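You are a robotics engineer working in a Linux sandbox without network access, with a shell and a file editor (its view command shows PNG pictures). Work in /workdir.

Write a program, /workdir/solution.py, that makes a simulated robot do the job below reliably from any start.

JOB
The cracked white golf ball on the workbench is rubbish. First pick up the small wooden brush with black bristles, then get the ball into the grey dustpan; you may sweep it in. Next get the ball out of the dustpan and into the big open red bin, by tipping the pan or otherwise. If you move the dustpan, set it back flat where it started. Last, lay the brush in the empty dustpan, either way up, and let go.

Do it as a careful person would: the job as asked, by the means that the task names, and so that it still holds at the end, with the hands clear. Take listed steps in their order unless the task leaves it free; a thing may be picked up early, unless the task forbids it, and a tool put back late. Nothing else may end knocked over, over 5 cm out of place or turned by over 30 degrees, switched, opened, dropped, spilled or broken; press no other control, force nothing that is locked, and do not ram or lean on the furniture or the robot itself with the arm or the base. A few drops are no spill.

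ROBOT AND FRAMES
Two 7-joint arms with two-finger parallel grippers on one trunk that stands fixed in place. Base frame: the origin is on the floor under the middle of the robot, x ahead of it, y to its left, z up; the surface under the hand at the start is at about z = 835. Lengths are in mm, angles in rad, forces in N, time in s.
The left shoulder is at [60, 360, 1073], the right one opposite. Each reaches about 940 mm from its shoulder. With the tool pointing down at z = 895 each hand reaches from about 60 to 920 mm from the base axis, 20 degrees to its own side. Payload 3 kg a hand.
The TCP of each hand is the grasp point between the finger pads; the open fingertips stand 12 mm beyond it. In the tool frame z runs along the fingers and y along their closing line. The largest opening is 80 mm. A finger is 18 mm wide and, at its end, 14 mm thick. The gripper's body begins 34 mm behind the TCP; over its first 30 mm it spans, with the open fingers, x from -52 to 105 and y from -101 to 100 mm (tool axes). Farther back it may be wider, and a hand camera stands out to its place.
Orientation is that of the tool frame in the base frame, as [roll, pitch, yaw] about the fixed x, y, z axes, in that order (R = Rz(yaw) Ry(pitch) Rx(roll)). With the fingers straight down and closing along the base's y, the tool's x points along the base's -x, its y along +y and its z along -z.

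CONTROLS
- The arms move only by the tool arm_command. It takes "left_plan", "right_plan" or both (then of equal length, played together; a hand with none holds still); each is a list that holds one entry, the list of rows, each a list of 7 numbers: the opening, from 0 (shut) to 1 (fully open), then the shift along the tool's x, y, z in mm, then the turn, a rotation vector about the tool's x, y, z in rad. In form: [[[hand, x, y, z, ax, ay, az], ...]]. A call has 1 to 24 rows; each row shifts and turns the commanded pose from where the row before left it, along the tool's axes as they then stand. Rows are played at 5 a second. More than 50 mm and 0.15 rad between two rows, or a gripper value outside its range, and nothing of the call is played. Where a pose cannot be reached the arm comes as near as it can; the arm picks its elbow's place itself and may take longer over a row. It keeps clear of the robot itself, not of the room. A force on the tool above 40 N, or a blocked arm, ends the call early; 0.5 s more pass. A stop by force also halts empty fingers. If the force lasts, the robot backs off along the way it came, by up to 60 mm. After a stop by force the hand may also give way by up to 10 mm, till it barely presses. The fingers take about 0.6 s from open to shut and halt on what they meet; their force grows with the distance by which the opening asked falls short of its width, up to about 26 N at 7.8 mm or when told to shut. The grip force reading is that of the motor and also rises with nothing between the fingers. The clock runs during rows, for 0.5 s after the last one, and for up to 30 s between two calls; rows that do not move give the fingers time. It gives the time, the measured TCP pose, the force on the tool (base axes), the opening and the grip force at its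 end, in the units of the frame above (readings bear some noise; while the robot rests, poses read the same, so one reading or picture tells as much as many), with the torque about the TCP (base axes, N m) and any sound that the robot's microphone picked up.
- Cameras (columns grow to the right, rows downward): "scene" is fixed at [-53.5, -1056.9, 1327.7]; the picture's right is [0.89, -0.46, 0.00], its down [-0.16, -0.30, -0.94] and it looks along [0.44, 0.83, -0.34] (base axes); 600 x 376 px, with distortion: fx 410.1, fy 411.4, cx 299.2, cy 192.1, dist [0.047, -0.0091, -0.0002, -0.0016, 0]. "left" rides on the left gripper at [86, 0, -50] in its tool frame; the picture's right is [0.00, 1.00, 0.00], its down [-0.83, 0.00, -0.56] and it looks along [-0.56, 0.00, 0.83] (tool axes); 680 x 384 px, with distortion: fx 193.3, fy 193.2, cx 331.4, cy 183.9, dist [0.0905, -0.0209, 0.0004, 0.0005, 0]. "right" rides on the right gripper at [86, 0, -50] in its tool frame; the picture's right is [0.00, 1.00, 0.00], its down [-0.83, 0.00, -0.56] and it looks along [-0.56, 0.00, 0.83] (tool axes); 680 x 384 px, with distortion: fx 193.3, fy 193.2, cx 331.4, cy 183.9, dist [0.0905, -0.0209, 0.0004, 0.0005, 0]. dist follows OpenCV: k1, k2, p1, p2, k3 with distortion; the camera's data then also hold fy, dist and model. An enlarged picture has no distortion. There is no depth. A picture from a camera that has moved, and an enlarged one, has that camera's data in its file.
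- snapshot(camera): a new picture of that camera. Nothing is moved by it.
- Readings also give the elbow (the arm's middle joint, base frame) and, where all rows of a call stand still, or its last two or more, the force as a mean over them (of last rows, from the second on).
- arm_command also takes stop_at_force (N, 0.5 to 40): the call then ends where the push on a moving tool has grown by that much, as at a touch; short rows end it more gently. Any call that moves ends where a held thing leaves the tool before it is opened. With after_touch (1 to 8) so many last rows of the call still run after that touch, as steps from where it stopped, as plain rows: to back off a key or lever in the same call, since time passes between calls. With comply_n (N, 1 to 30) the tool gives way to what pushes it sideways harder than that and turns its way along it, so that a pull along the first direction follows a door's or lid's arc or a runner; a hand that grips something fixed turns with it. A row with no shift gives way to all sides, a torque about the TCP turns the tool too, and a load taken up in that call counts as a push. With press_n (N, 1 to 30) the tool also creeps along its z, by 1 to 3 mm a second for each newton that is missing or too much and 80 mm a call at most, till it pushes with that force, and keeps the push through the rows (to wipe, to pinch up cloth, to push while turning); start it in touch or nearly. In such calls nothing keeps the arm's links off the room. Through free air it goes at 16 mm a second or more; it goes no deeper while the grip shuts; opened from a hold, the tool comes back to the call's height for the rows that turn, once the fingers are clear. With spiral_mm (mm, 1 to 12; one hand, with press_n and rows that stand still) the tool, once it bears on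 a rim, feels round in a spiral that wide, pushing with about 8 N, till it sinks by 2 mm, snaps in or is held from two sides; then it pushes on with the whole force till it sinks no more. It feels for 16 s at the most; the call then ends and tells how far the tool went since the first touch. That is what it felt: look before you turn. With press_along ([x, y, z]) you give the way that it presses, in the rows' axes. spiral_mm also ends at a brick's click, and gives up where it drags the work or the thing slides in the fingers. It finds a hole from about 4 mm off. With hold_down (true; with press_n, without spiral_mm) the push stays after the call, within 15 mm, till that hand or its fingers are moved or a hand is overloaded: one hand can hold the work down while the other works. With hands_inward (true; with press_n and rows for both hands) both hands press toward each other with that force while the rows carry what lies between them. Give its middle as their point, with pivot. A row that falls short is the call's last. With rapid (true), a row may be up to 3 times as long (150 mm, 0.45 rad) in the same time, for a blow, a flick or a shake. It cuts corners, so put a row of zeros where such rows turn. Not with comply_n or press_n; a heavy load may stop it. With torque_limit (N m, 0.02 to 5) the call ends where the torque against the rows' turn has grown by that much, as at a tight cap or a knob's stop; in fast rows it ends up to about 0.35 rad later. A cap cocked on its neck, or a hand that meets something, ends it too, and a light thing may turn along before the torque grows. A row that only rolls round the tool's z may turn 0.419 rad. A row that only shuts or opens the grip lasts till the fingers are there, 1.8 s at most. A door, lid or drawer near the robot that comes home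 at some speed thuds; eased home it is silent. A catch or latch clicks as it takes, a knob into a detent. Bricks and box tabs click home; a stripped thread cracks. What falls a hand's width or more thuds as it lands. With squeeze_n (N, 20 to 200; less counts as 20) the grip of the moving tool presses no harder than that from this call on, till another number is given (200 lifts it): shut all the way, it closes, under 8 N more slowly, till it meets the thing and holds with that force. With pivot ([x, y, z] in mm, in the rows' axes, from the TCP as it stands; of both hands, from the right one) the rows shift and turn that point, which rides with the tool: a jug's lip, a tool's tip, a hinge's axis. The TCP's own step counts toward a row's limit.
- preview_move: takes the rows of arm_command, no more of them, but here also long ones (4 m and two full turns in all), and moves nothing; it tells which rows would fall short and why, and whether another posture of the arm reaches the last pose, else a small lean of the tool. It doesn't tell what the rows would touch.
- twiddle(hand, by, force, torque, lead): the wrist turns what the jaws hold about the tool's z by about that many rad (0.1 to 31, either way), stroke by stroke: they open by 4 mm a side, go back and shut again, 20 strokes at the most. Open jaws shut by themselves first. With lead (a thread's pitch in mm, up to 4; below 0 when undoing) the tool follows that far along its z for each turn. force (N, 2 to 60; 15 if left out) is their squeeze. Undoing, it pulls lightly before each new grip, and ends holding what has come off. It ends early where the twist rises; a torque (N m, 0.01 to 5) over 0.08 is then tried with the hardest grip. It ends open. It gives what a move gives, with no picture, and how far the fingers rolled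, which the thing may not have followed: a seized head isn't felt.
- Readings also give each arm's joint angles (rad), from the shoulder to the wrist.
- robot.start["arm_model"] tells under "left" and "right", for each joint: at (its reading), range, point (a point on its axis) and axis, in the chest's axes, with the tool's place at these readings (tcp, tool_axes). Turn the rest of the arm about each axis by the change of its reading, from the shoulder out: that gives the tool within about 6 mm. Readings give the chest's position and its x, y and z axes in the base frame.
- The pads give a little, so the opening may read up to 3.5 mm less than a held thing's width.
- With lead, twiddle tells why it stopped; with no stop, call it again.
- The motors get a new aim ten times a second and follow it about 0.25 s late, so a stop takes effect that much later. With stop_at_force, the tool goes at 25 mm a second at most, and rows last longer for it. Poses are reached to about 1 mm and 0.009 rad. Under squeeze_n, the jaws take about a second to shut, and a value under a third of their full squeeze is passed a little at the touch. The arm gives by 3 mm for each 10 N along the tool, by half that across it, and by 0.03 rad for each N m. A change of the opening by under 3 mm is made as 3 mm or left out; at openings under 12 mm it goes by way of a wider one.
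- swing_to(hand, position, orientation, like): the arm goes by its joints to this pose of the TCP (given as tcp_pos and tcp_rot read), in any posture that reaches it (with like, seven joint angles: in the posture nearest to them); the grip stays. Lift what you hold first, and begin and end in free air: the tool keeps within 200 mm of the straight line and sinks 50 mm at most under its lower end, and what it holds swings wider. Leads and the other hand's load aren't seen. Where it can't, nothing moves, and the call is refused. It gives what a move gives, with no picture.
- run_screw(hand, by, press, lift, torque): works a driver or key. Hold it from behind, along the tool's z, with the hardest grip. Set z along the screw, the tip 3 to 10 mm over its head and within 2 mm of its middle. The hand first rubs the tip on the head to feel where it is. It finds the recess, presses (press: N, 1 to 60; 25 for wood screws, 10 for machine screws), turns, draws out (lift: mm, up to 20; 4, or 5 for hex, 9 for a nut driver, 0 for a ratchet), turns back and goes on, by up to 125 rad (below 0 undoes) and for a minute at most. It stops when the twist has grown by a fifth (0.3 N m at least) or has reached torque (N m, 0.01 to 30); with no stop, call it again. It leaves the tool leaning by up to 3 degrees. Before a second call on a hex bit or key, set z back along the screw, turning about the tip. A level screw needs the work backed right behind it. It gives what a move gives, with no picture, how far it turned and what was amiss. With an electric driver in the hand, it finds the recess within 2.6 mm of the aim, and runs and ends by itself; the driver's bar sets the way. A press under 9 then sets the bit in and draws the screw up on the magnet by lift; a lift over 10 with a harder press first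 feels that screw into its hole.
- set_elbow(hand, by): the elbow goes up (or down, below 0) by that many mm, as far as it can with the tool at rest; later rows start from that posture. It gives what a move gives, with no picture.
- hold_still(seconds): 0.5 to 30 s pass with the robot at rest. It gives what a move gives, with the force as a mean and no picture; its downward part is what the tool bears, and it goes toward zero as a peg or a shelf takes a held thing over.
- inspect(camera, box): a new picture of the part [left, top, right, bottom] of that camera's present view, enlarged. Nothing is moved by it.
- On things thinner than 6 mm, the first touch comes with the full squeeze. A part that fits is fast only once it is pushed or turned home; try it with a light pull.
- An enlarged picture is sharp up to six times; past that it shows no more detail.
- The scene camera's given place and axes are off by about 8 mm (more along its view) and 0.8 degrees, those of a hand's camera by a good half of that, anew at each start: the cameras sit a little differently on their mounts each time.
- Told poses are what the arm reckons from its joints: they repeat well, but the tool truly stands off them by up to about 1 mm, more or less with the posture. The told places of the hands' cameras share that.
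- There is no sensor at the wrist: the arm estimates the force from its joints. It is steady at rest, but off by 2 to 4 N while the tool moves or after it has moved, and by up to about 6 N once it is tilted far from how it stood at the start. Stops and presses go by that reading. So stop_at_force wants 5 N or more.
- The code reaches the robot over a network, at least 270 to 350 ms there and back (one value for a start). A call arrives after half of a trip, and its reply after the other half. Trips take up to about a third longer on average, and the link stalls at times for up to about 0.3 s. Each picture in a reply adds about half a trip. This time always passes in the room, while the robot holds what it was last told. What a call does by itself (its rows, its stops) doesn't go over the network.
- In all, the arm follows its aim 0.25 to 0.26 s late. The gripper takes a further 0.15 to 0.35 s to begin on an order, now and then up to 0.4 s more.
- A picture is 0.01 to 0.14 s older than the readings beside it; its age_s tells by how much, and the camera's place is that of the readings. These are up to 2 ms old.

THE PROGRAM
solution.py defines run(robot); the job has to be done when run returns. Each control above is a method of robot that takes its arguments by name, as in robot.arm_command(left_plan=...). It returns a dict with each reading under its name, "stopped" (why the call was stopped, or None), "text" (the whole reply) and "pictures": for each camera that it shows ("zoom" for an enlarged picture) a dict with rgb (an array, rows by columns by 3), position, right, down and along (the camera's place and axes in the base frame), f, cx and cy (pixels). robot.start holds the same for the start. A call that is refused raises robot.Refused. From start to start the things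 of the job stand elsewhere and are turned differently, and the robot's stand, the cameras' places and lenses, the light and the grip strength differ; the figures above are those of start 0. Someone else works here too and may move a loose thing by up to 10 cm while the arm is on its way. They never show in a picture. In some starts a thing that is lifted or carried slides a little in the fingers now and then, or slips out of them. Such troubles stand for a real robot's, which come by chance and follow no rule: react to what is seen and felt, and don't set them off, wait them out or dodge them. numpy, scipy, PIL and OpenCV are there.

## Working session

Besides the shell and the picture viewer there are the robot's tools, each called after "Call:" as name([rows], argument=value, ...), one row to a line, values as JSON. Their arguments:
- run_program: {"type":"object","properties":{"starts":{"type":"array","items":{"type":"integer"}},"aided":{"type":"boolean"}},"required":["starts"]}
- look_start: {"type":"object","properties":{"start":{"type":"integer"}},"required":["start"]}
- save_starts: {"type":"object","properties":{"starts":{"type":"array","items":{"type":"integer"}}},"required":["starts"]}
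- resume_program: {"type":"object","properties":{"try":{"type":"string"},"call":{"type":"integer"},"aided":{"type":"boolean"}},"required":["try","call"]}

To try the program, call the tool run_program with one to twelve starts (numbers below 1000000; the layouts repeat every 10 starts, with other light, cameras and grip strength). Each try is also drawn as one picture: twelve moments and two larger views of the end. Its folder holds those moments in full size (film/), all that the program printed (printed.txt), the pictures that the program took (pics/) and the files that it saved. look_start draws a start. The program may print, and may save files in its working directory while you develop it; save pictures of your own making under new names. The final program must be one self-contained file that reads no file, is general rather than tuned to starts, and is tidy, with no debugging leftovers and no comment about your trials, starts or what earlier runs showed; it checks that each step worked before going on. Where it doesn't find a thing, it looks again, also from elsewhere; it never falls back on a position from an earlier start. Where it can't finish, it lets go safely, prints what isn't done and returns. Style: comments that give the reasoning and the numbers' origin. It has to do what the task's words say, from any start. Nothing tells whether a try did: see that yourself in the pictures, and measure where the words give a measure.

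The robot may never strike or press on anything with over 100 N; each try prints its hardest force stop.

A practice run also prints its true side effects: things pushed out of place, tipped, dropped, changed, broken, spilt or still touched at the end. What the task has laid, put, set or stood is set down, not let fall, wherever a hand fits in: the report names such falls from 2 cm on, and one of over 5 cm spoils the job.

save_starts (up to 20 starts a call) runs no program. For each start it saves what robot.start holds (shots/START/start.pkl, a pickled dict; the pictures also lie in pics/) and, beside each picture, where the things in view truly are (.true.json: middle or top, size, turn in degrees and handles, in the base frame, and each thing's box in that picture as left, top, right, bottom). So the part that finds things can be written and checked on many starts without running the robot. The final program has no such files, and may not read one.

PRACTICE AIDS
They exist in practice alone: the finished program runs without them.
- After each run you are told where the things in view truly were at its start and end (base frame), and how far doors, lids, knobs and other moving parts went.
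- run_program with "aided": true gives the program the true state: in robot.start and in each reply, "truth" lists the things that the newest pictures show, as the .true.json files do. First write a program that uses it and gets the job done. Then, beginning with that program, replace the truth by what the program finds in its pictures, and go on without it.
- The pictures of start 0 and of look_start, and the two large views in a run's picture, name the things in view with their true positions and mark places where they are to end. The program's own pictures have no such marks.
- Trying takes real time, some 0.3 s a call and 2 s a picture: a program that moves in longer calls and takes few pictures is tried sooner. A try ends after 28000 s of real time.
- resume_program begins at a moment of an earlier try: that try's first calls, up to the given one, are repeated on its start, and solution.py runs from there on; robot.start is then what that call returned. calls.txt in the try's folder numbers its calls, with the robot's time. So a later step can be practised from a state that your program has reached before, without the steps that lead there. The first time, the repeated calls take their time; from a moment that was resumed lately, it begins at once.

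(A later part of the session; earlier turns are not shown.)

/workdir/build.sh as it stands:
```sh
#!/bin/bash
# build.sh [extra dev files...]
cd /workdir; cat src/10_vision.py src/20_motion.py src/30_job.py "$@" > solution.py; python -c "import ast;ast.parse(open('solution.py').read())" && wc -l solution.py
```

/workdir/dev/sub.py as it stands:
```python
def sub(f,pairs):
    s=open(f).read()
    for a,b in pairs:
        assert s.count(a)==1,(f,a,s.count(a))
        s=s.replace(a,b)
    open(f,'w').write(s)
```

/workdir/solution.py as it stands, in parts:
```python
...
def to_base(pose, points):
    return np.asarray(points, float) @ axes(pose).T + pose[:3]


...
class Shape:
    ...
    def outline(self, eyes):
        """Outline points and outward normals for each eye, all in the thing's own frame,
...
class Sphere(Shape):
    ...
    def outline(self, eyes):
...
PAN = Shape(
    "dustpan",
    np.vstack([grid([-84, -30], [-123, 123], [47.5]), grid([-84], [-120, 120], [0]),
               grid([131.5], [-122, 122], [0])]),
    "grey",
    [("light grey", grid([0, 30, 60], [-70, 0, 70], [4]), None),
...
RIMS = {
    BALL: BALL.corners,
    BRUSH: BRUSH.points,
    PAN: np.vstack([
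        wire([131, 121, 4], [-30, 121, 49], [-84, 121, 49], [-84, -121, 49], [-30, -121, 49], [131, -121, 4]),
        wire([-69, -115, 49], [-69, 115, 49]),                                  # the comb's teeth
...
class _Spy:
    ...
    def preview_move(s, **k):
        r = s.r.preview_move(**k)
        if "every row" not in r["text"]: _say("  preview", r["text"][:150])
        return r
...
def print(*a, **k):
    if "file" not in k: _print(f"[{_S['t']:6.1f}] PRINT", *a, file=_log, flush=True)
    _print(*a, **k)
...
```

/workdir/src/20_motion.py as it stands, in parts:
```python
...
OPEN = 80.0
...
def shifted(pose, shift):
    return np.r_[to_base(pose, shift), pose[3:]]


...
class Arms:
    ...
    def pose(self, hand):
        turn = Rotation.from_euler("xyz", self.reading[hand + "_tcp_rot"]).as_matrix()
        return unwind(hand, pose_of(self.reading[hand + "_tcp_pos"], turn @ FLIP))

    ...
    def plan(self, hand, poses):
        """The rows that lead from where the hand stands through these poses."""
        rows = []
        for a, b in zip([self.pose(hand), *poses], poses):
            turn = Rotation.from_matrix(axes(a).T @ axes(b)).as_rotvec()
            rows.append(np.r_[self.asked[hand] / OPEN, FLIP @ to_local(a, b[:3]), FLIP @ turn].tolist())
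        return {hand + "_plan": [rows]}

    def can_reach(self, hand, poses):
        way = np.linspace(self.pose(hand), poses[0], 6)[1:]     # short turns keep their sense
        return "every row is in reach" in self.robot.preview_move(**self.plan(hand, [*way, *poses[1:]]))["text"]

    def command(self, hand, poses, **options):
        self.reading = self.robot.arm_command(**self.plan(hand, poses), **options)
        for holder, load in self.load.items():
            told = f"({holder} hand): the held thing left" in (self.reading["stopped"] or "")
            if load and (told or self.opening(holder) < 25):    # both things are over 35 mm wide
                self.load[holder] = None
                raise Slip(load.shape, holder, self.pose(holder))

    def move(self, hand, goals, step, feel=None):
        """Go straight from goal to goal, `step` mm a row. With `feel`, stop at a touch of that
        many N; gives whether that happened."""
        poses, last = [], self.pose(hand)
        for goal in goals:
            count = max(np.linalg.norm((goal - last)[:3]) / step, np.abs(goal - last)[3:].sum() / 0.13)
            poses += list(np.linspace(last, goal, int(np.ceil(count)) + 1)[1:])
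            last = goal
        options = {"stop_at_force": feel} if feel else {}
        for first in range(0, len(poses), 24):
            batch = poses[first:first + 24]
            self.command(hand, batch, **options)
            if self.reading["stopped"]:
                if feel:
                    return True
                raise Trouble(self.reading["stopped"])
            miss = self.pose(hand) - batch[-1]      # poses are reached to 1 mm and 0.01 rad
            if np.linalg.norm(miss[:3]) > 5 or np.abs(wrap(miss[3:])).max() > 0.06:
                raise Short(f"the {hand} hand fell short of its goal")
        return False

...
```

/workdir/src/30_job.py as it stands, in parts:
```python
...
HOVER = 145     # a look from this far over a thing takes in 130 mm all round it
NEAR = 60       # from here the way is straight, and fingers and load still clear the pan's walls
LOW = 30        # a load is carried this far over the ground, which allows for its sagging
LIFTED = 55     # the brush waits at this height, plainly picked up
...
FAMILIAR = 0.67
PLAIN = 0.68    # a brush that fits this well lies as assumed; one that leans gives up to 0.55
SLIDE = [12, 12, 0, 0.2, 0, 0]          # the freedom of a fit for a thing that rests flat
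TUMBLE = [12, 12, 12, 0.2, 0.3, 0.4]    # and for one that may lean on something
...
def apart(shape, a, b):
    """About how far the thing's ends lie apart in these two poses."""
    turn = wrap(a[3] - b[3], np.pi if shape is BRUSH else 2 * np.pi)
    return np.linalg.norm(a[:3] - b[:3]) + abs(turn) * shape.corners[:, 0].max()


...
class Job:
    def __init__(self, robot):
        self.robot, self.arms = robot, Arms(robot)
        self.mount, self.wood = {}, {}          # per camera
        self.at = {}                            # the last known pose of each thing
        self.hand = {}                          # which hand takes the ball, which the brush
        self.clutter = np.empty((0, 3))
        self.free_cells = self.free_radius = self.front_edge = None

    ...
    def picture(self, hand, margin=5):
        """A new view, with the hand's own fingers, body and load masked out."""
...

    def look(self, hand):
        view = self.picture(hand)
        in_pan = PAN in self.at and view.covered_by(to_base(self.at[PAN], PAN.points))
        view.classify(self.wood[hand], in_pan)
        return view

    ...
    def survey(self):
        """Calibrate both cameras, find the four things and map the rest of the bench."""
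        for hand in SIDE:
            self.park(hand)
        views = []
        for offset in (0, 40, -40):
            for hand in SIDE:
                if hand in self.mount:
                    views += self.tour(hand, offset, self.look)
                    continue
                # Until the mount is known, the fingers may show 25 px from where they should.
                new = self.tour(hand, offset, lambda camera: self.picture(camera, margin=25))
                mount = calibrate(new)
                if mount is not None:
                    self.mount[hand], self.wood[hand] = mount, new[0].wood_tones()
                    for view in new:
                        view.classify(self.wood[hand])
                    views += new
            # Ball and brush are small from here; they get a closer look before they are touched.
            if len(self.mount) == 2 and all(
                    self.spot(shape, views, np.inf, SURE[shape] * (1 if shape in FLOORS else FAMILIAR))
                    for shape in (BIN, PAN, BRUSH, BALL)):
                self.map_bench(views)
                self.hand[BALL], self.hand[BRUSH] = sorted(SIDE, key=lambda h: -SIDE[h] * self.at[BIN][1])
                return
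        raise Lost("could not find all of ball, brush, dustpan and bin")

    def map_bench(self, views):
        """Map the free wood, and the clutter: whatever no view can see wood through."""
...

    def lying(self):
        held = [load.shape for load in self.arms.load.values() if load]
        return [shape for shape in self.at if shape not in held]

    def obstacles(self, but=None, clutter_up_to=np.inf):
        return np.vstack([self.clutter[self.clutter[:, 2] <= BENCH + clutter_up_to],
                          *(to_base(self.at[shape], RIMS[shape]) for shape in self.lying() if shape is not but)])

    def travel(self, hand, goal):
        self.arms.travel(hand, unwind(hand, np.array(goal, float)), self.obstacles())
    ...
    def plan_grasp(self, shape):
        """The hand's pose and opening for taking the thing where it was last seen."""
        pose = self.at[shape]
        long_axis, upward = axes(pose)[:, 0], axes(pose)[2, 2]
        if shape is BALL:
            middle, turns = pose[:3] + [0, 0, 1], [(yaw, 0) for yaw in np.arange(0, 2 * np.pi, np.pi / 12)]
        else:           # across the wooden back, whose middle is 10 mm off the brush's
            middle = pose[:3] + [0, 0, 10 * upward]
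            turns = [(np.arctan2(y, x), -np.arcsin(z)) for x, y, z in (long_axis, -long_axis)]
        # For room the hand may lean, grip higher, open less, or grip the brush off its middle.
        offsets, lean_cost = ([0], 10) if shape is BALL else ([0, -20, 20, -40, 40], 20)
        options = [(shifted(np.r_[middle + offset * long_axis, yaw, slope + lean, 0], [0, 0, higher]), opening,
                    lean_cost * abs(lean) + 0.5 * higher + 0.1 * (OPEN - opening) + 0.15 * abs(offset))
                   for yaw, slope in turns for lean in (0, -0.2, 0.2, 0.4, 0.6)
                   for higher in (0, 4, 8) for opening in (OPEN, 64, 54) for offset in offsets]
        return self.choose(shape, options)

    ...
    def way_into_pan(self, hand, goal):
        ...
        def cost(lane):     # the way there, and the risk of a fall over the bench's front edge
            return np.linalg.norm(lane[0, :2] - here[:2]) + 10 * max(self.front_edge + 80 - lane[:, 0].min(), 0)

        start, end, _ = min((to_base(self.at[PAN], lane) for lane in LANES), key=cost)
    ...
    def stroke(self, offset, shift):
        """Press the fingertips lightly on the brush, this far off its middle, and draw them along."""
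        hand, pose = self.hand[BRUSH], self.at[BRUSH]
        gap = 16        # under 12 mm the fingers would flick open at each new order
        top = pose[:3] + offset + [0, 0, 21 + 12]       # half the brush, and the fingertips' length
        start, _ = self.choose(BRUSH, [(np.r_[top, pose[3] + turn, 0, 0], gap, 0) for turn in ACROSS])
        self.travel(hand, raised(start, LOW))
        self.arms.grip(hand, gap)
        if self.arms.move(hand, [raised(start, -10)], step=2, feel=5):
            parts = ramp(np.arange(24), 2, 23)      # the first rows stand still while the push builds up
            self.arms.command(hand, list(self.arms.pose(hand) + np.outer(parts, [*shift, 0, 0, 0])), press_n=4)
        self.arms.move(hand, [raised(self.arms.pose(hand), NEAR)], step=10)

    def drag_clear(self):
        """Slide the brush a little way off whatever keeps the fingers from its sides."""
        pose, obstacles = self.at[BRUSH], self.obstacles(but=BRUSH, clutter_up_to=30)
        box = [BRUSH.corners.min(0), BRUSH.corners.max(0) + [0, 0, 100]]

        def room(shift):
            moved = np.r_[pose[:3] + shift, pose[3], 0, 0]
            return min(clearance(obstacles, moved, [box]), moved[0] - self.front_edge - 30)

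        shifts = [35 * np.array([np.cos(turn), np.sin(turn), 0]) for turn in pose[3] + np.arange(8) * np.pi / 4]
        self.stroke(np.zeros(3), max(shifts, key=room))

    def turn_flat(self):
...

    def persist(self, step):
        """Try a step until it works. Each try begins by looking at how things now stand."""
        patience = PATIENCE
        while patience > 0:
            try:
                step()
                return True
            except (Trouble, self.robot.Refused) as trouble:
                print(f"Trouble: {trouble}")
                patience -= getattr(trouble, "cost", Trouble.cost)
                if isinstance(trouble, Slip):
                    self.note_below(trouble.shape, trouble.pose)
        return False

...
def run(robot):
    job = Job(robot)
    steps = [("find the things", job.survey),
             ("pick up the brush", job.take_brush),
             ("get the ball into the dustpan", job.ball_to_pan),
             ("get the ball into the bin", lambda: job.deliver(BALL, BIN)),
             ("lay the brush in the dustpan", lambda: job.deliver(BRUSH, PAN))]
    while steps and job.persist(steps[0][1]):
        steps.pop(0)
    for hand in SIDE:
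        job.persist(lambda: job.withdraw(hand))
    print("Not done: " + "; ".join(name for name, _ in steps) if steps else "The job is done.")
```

```bash
cd /workdir && grep -v "cmd left" runs/026_start105/dev.log | tail -n +28 | cut -c1-200 | head -130; ls runs/026_start105 | head -80 | tr '\n' ' '
```

```text
[  94.9] CHOOSE ball [425.8  74.1 857.4 -75.    0.    0. ] 80.0 room 46.8
[  98.4] FIND ball v15-15 [425.7  74.  856.4   0.    0.    0. ] q=0.83  0.2s
[ 107.8] CHOOSE ball [ 474.6 -134.7  860.9    4.4    0.     0. ] 80.0 room 22.7
[ 115.6] REFINE dustpan v16-16 [ 487.5 -134.9  835.   184.4    0.     0. ] q=0.98  0.0s
[ 127.4] FIND ball v17-17 [ 473.2 -135.8  860.9    4.4    0.     0. ] q=0.78  0.1s
[ 127.4] REFINE dustpan v18-18 [ 488.5 -135.1  835.   184.3    0.     0. ] q=0.94  0.0s
[ 129.7]   cmd right 2  [ 490.  -469.9  919.2] op 80.0 46.0 F [-0.9 -0.1 -1.5] 
[ 130.9] FIND ball v19-19 [ 473.2 -135.6  860.9    4.4    0.     0. ] q=0.77  0.2s
[ 130.9] CHOOSE ball [ 473.2 -135.6  861.9  -30.     0.     0. ] 80.0 room 11.9
[ 135.4] FIND ball v20-20 [ 473.6 -136.5  859.9    0.     0.     0. ] q=0.76  0.1s
[ 135.4] CHOOSE ball [ 473.6 -136.5  860.9   -0.     0.     0. ] 80.0 room 18.3
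[ 139.2] FIND ball v21-21 [ 473.9 -135.3  859.9    0.     0.     0. ] q=0.65  0.1s
[ 148.1] CHOOSE ball [536.7 405.7 862.9  -0.2   0.    0. ] 80.0 room 8.0
[ 163.8] REFINE bin v22-22 [512.5 401.5 835.    1.2   0.    0. ] q=0.68  0.0s
[ 180.6] FIND ball v23-23 [537.6 405.7 861.9   0.    0.    0. ] q=0.73  0.1s
[ 180.6] REFINE bin v24-24 [511.6 401.2 835.    1.    0.    0. ] q=0.82  0.0s
[ 184.1] CHOOSE brush [ 474.7 -134.5  867.5   94.4    0.     0. ] 80.0 room 8.3
[ 190.1]   cmd right 24  [ 618.2 -287.5  944.2] op 80.0 46.0 F [-1.2 -1.5 -0.9] 
[ 193.7]   cmd right 14  [ 691.4 -185.8  931.5] op 80.0 46.0 F [-1.  -0.5 -2.2] 
[ 193.7] REFINE dustpan v25-25 [ 486.4 -135.9  835.   184.3    0.     0. ] q=0.82  0.0s
[ 199.7]   cmd right 23  [ 481.  -202.1  942.5] op 80.0 46.0 F [ 0.7 -0.7  0.5] 
[ 202.3]   cmd right 16  [ 477.  -158.5  928.3] op 80.0 36.0 F [-0.2 -0.8 -1. ] stopped in row 10 (right hand): the held thing left the tool; the comm
[ 202.3] PRINT Trouble: the brush slipped out of the right hand
[ 204.9]   cmd right 4  [ 476.7 -158.3 1021.2] op 80.0 79.6 F [-0.1 -0.1  0.5] 
[ 204.9] FIND brush v26-26 [ 475.5 -163.8  857.5   53.8    0.     0. ] q=0.93  0.8s
[ 204.9] CHOOSE brush [ 475.5 -163.8  867.5   53.8    0.     0. ] 80.0 room 17.5
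[ 208.7]   cmd right 5  [ 475.8 -163.3  927. ] op 80.0 79.6 F [-0.5  0.4 -0.1] 
[ 208.7] FIND brush v27-27 [ 475.5 -163.4  857.5   53.9    0.     0. ] q=0.95  0.3s
[ 208.7] CHOOSE brush [ 475.5 -163.4  867.5   53.9    0.     0. ] 80.0 room 17.5
[ 211.4]   cmd right 2  [ 475.8 -163.3  928.2] op 80.0 79.6 F [-0.1  0.5 -0.3] 
[ 211.4] FIND brush v28-28 [ 475.4 -163.2  857.5   53.9    0.     0. ] q=0.95  0.4s
[ 217.2]   cmd right 21 8 [ 475.5 -163.7  866.7] op 80.0 79.6 F [ 1.4 -0.4 -1. ] 
[ 219.3]   cmd right 1  [ 475.7 -163.6  867.1] op 80.0 46.0 F [ 1.1 -0.5 -1.2] 
[ 220.9]   cmd right 4  [ 475.2 -163.1  897.4] op 80.0 46.0 F [ 0.2  0.4 -1.7] 
[ 220.9] CHOOSE brush [ 474.9 -134.9  867.5   94.4   -0.     0. ] 80.0 room 8.2
[ 224.4]   cmd right 12  [ 475.8 -134.7  897.6] op 80.0 36.0 F [-0.6 -0.1  0.1] stopped in row 12 (right hand): the held thing left the tool; the comm
[ 224.4] PRINT Trouble: the brush slipped out of the right hand
[ 227.4]   cmd right 5  [ 475.7 -135.1 1021.3] op 80.0 80.0 F [-1.1  0.2  0. ] 
[ 227.4] FIND brush v29-29 [ 476.5 -140.9  857.5   87.4    0.     0. ] q=0.87  0.9s
[ 227.4] CHOOSE brush [ 476.5 -140.9  871.5   87.4    0.     0. ] 80.0 room 12.1
[ 231.0]   cmd right 4  [ 476.3 -140.4  931.4] op 80.0 80.0 F [0.1 0.4 1. ] 
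[ 231.0] FIND brush v30-30 [ 475.7 -140.5  857.5   88.     0.     0. ] q=0.90  0.4s
[ 231.0] CHOOSE brush [ 475.7 -140.5  871.5   88.     0.     0. ] 80.0 room 12.2
[ 233.9]   cmd right 2  [ 476.4 -140.5  931.5] op 80.0 80.0 F [0.3 0.3 0.9] 
[ 233.9] FIND brush v31-31 [ 475.7 -140.5  857.5   88.     0.     0. ] q=0.89  0.4s
[ 239.2]   cmd right 21 8 [ 476.7 -140.7  888.2] op 80.0 80.0 F [-0.4 -0.4  1.3] stopped in row 18 (right hand): the force on the tool changed by as mu
[ 241.1]   cmd right 5  [ 475.6 -140.5  931.2] op 80.0 80.0 F [ 1.3  0.  -1.1] 
[ 241.1] PRINT Trouble: the fingers missed the brush
[ 243.7]   cmd right 4  [ 474.4 -140.5 1021.6] op 80.0 80.0 F [ 0.6  0.3 -0.2] 
[ 243.7] FIND brush v32-32 [ 520.8 -162.8  857.5   86.9    0.     0. ] q=0.66  0.8s
[ 248.2]   cmd right 12  [ 476.4 -140.5 1051.4] op 80.0 80.0 F [ 0.  -0.4 -0.4] 
[ 252.3]   cmd right 14  [ 476.5 -140.5 1051.3] op 80.0 80.0 F [-0.4  0.5 -0.1] 
[ 252.3] FIND brush v32-34 [ 520.8 -162.7  857.5   87.     0.     0. ] q=0.67  2.5s
[ 252.3] FIND brush v32-34 [ 520.1 -163.7  859.5   87.3    0.   -84.8] q=0.36  4.7s
[ 252.3] FIND brush v32-34 [ 520.1 -163.   861.1   86.7    1.7   -0.2] q=0.68  3.0s
[ 252.3] FIND brush v32-34 [ 522.1 -163.   861.4   86.6    1.8  -14.5] q=0.55  5.8s
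[ 252.3] FIND brush v32-34 [ 519.4 -164.1  863.    87.5    2.6  -79.9] q=0.41  9.3s
[ 252.3] CHOOSE brush [ 519.  -182.7  879.7   86.7    1.7    0. ] 54 room -2.0
[ 281.6]   cmd right 10  [ 518.7 -180.2  939.3] op 80.0 80.0 F [-0.3 -0.5 -0.7] 
[ 281.6] FIND brush v35-35 [ 519.7 -164.   857.5   87.1    0.     0. ] q=0.76  0.4s
[ 281.6] CHOOSE brush [ 517.6 -204.7  871.4   87.1  -11.5    0. ] 54 room -2.9
[ 284.4]   cmd right 3  [ 516.8 -217.2  930.3] op 80.0 80.0 F [ 0.3  0.  -0.5] 
[ 284.4] FIND brush v36-36 [ 520.2 -156.4  857.5   87.     0.     0. ] q=0.55  0.4s
[ 284.4] CHOOSE brush [ 520.2 -156.4  890.5   -3.     0.     0. ] 16 room 24.4
[ 289.8]   cmd right 15  [ 520.5 -155.5  920.2] op 80.0 80.0 F [-0.9  0.1 -0.1] 
[ 291.6]   cmd right 1  [ 520.6 -155.7  920.2] op 80.0 15.7 F [-0.8  0.  -0.1] 
[ 296.1]   cmd right 20 5 [ 521.  -155.3  888.5] op 80.0 15.7 F [ 0.7  0.2 -0.9] stopped in row 19 (right hand): the force on the tool changed by as mu
[ 301.8]   cmd right 24  [ 497.4 -129.   888.5] op 80.0 15.6 F [-0.1 -0.2  2.9] 
[ 303.8]   cmd right 6  [ 496.8 -129.   947. ] op 80.0 15.7 F [ 0.1  0.8 -0.4] 
[ 303.8] PRINT Trouble: the right hand has no room to handle the brush
[ 308.6]   cmd right 15  [ 519.9 -156.7 1020.9] op 80.0 79.6 F [-0.9  1.2 -1.7] 
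[ 308.6] FIND brush v37-37 [ 497.9 -136.6  857.5   87.2    0.     0. ] q=0.88  0.7s
[ 308.6] CHOOSE brush [ 497.9 -136.6  867.5   87.2    0.     0. ] 54 room 4.4
[ 312.1]   cmd right 4  [ 498.4 -136.7  927.4] op 80.0 79.6 F [-1.2 -1.   1.4] 
[ 312.1] FIND brush v38-38 [ 496.8 -136.6  857.5   87.6    0.     0. ] q=0.83  0.4s
[ 312.1] CHOOSE brush [ 496.8 -136.6  867.5   87.6    0.     0. ] 54 room 5.6
[ 314.8]   cmd right 2  [ 496.5 -136.8  927.7] op 80.0 79.6 F [-0.4 -0.4  1.1] 
[ 314.8] FIND brush v39-39 [ 497.  -136.5  857.5   87.5    0.     0. ] q=0.83  0.5s
[ 317.2]   cmd right 1  [ 496.6 -136.7  927.5] op 80.0 53.6 F [-0.8 -0.3  1.3] 
[ 322.3]   cmd right 21 8 [ 496.7 -136.7  866.9] op 80.0 53.6 F [-0.7  1.8  0.2] 
[ 323.7]   cmd right 1  [ 496.5 -136.7  866.7] op 80.0 45.8 F [-0.6  1.8 -0.3] 
[ 325.3]   cmd right 4  [ 496.4 -135.8  897.6] op 80.0 46.0 F [-0.1 -0.5 -1. ] 
[ 325.3] CHOOSE brush [ 474.5 -134.9  867.5   94.4   -0.     0. ] 80.0 room 8.3
[ 327.4]   cmd right 5  [ 475.  -135.3  897.4] op 80.0 46.0 F [-0.2 -0.8 -1. ] 
[ 328.6]   cmd right 1 10 [ 473.9 -134.9  889.5] op 80.0 46.0 F [-0.5  0.4 -0.5] 
[ 332.3]   cmd right 20 6 [ 475.  -135.   867.1] op 80.0 46.0 F [-0.5 -1.4 -0.5] stopped in row 15 (right hand): the force on the tool changed by as mu
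[ 333.7]   cmd right 1  [ 475. -135.  867.] op 80.0 80.0 F [-0.5 -1.2 -0.6] 
[ 335.1]   cmd right 3  [ 474.6 -135.   897.2] op 80.0 80.0 F [-0.7 -0.6 -0.6] 
[ 336.9]   cmd right 5  [ 473.7 -135.3 1021.6] op 80.0 80.0 F [0.  0.8 0.5] 
[ 336.9] FIND brush v40-40 [ 475.4 -134.6  857.5   93.5    0.     0. ] q=0.84  0.8s
[ 336.9] REFINE dustpan v41-41 [ 486.1 -132.6  835.   183.9    0.     0. ] q=0.62  0.0s
[ 344.0]   cmd right 17  [ 449.5 -298.8 1250.3] op 80.0 80.0 F [-0.6  0.1 -1.1] 
[ 344.0] PRINT The job is done.
calls.txt dev.log film film.png map.pkl pics printed.txt solution.py v000.pkl v001.pkl v002.pkl v003.pkl v004.pkl v005.pkl v006.pkl v007.pkl v008.pkl v009.pkl v010.pkl v011.pkl v012.pkl v013.pkl v014.pkl v015.pkl v016.pkl v017.pkl v018.pkl v019.pkl v020.pkl v021.pkl v022.pkl v023.pkl v024.pkl v025.pkl v026.pkl v027.pkl v028.pkl v029.pkl v030.pkl v031.pkl v032.pkl v033.pkl v034.pkl v035.pkl v036.pkl v037.pkl v038.pkl v039.pkl v040.pkl v041.pkl 
```

View /workdir/runs/026_start105/film.png

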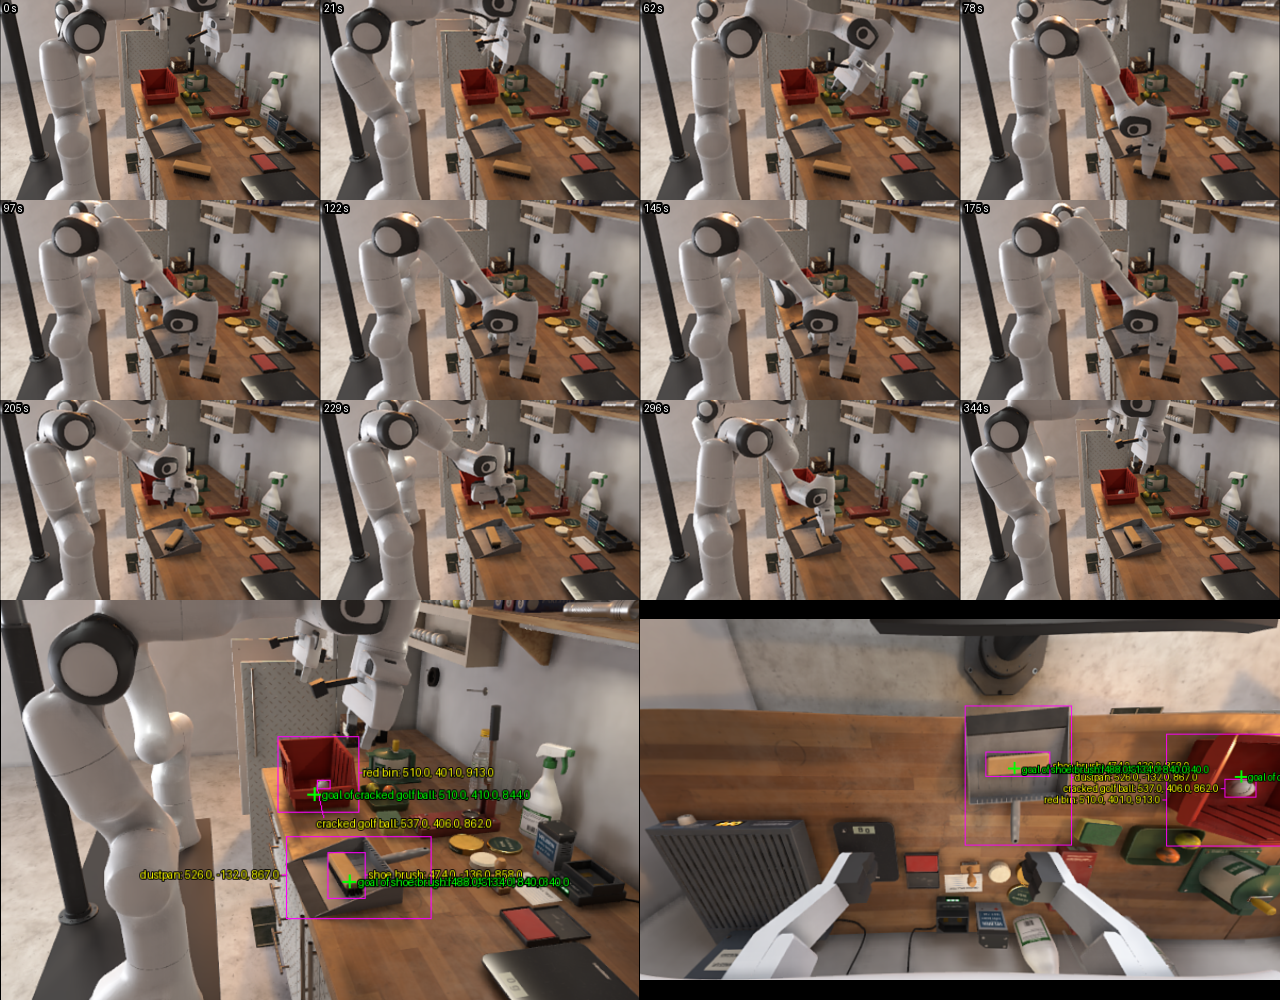

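```bash
cd /workdir && cp -r src src_v026 && cat dev/sub.py && (python -m pyflakes --version; python -m pycodestyle --version; python -m flake8 --version) 2>&1 | head; awk 'length > 110 {print FILENAME": "FNR": "length}' src/*.py; grep -n "#" src/*.py | grep -i -E "trial|start |run|earlier|seen|gave|give " | cut -c1-190; for s in 102 107; do echo == $s; grep -n -B8 -A6 "Trouble" runs/026_start$s/dev.log | cut -c1-170; done
```

```text
def sub(f,pairs):
    s=open(f).read()
    for a,b in pairs:
        assert s.count(a)==1,(f,a,s.count(a))
        s=s.replace(a,b)
    open(f,'w').write(s)
python3.13: No module named pyflakes
python3.13: No module named pycodestyle
python3.13: No module named flake8
src/20_motion.py: 104: 112
src/30_job.py: 228: 113
src/30_job.py: 304: 111
src/30_job.py: 375: 112
src/30_job.py: 427: 111
src/30_job.py: 439: 112
src/10_vision.py:258:        self.patches = patches      # (colour, points, the normal they are seen from)
src/30_job.py:16:# The least quality of fit that tells a thing from its look-alikes (true fits give 0.6 to 0.9,
src/30_job.py:39:# What the opening may read with the thing well held: the pads give by up to 3.5 mm, and the
src/30_job.py:84:        # The body's near edge runs across the picture; the fingers' links stand out just above it.
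== 102
73-[ 174.3]   cmd left 1  [425.5 379.7 866.1] op 80.2 46.0 F [-1.1 -0.1  1. ] 
74-[ 177.5]   cmd left 12  [ 424.5  380.2 1043.6] op 80.2 46.0 F [-0.7  0.5  0.6] 
75-[ 178.7]   cmd left 2  [ 425.8  378.9 1029.1] op 80.2 46.0 F [-1.9  0.8  0.7] 
76-[ 178.7] FIND ball v23-23 [428.9 380.3 861.9   0.    0.    0. ] q=0.54  0.1s
77-[ 178.7] REFINE bin v24-24 [398.8 373.7 835.    0.8   0.    0. ] q=0.82  0.0s
78-[ 182.1]   cmd left 7  [ 449.4  300.1 1250. ] op 80.2 46.0 F [-2.7 -1.4  0.1] 
79-[ 182.1] CHOOSE brush [ 512.5 -181.2  867.5   89.9   -0.     0. ] 80.0 room 8.3
80-[ 184.7]   cmd right 15  [ 498.  -465.5  928.6] op 80.2 33.4 F [-0.2 -1.8 -0.2] stopped in row 8 (right hand): the held thing left the tool; the comma
81:[ 184.7] PRINT Trouble: the brush slipped out of the right hand
82-[ 185.8]   cmd left 1  [ 449.9  300.1 1250.1] op 80.2 0.0 F [-2.5 -0.4 -0.4] 
83-[ 187.4]   cmd right 4  [ 497.3 -465.6 1017.8] op 80.2 79.8 F [ 1.7  0.4 -0.2] 
84-[ 187.4] FIND brush v25-25 [ 471.4 -474.3  854.    89.     0.     0. ] q=0.82  0.8s
85-[ 187.4] CHOOSE brush [ 471.4 -474.3  864.    89.     0.     0. ] 80.0 room 54.8
86-[ 191.6]   cmd right 4  [ 471.5 -474.1  923.8] op 80.2 79.8 F [0.5 0.4 0.7] 
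87-[ 191.6] FIND brush v26-26 [ 471.6 -474.3  854.    89.1    0.     0. ] q=0.82  0.4s
== 107
16-[  33.8] FIND ball v0-9 [459.9 160.1 856.4   0.    0.    0. ] q=0.77  1.5s
17-[  33.8] MOUNT {'left': array([ 1.6,  2.3, -4.8]), 'right': array([ 0.3,  5.2, -2.2])}
18-[  62.1]   cmd left 3  [ 451.   300.  1249.6] op 79.9 79.9 F [0.7 0.3 1.4] 
19-[  67.6]   cmd right 23  [ 474.3 -349.3 1017.6] op 79.9 79.9 F [-0.8  0.9  0. ] 
20-[  67.6] FIND brush v10-10 [ 473.8 -347.4  854.   120.2    0.     0. ] q=0.76  0.8s
21-[  67.6] CHOOSE brush [ 473.8 -347.4  864.   120.2    0.     0. ] 80.0 room 28.7
22-[  71.8]   cmd right 4  [ 473.8 -347.2  924.2] op 79.9 79.9 F [-0.8  1.6  2.5] 
23-[  71.8] FIND brush v11-11 [ 409.1 -333.8  854.   122.1    0.     0. ] q=0.27  0.6s
24:[  71.8] PRINT Trouble: lost sight of the brush
25-[  74.6]   cmd left 1  [ 449.6  300.7 1250.4] op 79.9 79.9 F [ 0.3  0.1 -0.3] 
26-[  76.3]   cmd right 4  [ 473.7 -347.6 1018. ] op 79.9 79.9 F [-1.9  0.4 -0.6] 
27-[  76.3] FIND brush v12-12 [ 388.5 -327.4  854.   122.5    0.     0. ] q=0.46  0.7s
28-[  82.4]   cmd right 20  [ 474.  -347.8 1047.5] op 79.9 79.9 F [0.6 2.8 0.4] 
29-[  86.6]   cmd right 14  [ 473.5 -347.3 1047.6] op 79.9 79.9 F [-0.5  1.2  1.3] 
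30-[  86.6] FIND brush v12-14 [ 390.9 -328.2  854.   122.     0.     0. ] q=0.68  2.4s
```

```bash
cd /workdir && cat > /tmp/ed1.py <<'EOF'
import sys; sys.path.insert(0, "dev")
from sub import sub
sub("src/20_motion.py", [
('''        way = np.linspace(self.pose(hand), poses[0], 6)[1:]     # short turns keep their sense
        return "every row is in reach" in self.robot.preview_move(**self.plan(hand, [*way, *poses[1:]]))["text"]
''','''        way = np.linspace(self.pose(hand), poses[0], 6)[1:]     # short turns keep their sense
        preview = self.robot.preview_move(**self.plan(hand, [*way, *poses[1:]]))
        return "every row is in reach" in preview["text"]
'''),
('''    def command(self, hand, poses, **options):
''','''    def command(self, hand, poses, **options):
        """Play one call, and check that both hands still hold their loads."""
'''),
('''        poses, last = [], self.pose(hand)
        for goal in goals:
''','''        poses, last = [], self.pose(hand)
        for goal in goals:      # a row may turn by 0.15 rad, and a call has up to 24 rows
'''),
])
sub("src/30_job.py", [
('''# The least quality of fit that tells a thing from its look-alikes (true fits give 0.6 to 0.9,
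# look-alikes up to 0.35). Where a thing is already known to lie, FAMILIAR times that will do.
''','''# The least quality of fit that tells a thing from others of its colour, whose edges match only
# a part of its outline. Where a thing is already known to lie, FAMILIAR times that will do.
'''),
('''PLAIN = 0.68    # a brush that fits this well lies as assumed; one that leans gives up to 0.55
''','''PLAIN = 0.68    # a brush that leans keeps about half its outline, so this well it fits only flat
'''),
('''NEAR = 60       # from here the way is straight, and fingers and load still clear the pan's walls
''','''NEAR = 60       # this far before a grasp the way is straight; the fingers still clear the pan's walls
'''),
('''                          *(to_base(self.at[shape], RIMS[shape]) for shape in self.lying() if shape is not but)])
''','''                          *(to_base(self.at[shape], RIMS[shape])
                            for shape in self.lying() if shape is not but)])
'''),
('''        options = [(shifted(np.r_[middle + offset * long_axis, yaw, slope + lean, 0], [0, 0, higher]), opening,
                    lean_cost * abs(lean) + 0.5 * higher + 0.1 * (OPEN - opening) + 0.15 * abs(offset))
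''','''        options = [(shifted(np.r_[middle + offset * long_axis, yaw, slope + lean, 0], [0, 0, higher]),
                    opening,
                    lean_cost * abs(lean) + 0.5 * higher + 0.1 * (OPEN - opening) + 0.15 * abs(offset))
'''),
('''            return np.linalg.norm(lane[0, :2] - here[:2]) + 10 * max(self.front_edge + 80 - lane[:, 0].min(), 0)
''','''            risk = max(self.front_edge + 80 - lane[:, 0].min(), 0)      # 80 is half the brush
            return np.linalg.norm(lane[0, :2] - here[:2]) + 10 * risk
'''),
('''            self.arms.command(hand, list(self.arms.pose(hand) + np.outer(parts, [*shift, 0, 0, 0])), press_n=4)
''','''            way = self.arms.pose(hand) + np.outer(parts, [*shift, 0, 0, 0])
            self.arms.command(hand, list(way), press_n=4)
'''),
('''        shifts = [35 * np.array([np.cos(turn), np.sin(turn), 0]) for turn in pose[3] + np.arange(8) * np.pi / 4]
        self.stroke(np.zeros(3), max(shifts, key=room))
''','''        turns = pose[3] + np.arange(8) * np.pi / 4
        shifts = 35 * np.column_stack([np.cos(turns), np.sin(turns), 0 * turns])    # a finger and its gap
        self.stroke(np.zeros(3), max(shifts, key=room))
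'''),
('''    def look(self, hand):
        view = self.picture(hand)
''','''    def look(self, hand):
        """A new view of a calibrated camera, with its materials told apart."""
        view = self.picture(hand)
'''),
('''    def lying(self):
        held''','''    def lying(self):
        """The things that are not in a hand."""
        held'''),
('''    def obstacles(self, but=None, clutter_up_to=np.inf):
''','''    def obstacles(self, but=None, clutter_up_to=np.inf):
        """Points on everything that a hand could run into."""
'''),
('''        self.at = {}                            # the last known pose of each thing
''','''        self.at = {}                            # the last known pose of each thing
        self.pan_home = None
'''),
('''                self.map_bench(views)
                self.hand''','''                self.map_bench(views)
                self.pan_home = self.at[PAN]
                self.hand'''),
('''    def persist(self, step):''','''    def pan_displaced(self):
        """Whether the pan, as last seen, is off its first place by more than sight can explain."""
        return self.pan_home is not None and apart(PAN, self.pan_home, self.at[PAN]) > 25

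    def persist(self, step):'''),
('''    print("Not done: " + "; ".join(name for name, _ in steps) if steps else "The job is done.")
''','''    undone = [name for name, _ in steps]
    if job.pan_displaced():
        undone.append("have the dustpan back where it started")
    print("Not done: " + "; ".join(undone) if undone else "The job is done.")
'''),
])
EOF
python /tmp/ed1.py && ./build.sh && awk 'length > 110 {print FILENAME": "FNR": "length}' src/*.py; python - <<'EOF'
import ast,collections
s=open('/workdir/solution.py').read(); t=ast.parse(s)
names=collections.Counter()
for n in ast.walk(t):
    if isinstance(n,ast.Name) and isinstance(n.ctx,ast.Load): names[n.id]+=1
    if isinstance(n,ast.Attribute) and isinstance(n.ctx,ast.Load): names[n.attr]+=1
for n in ast.walk(t):
    c=[]
    if isinstance(n,(ast.FunctionDef,ast.ClassDef)): c=[n.name]
    if isinstance(n,(ast.Import,ast.ImportFrom)): c=[a.asname or a.name for a in n.names]
    if isinstance(n,ast.Name) and isinstance(n.ctx,ast.Store): c=[n.id]
    if isinstance(n,ast.Attribute) and isinstance(n.ctx,ast.Store): c=[n.attr]
    for x in c:
        if not names[x] and x not in('_','__init__','run'): print('unused',x,n.lineno)
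EOF
md5sum solution.py
```

```text
1180 solution.py
a7016b657c59cd8324be4bc2e3043f06  solution.py
```

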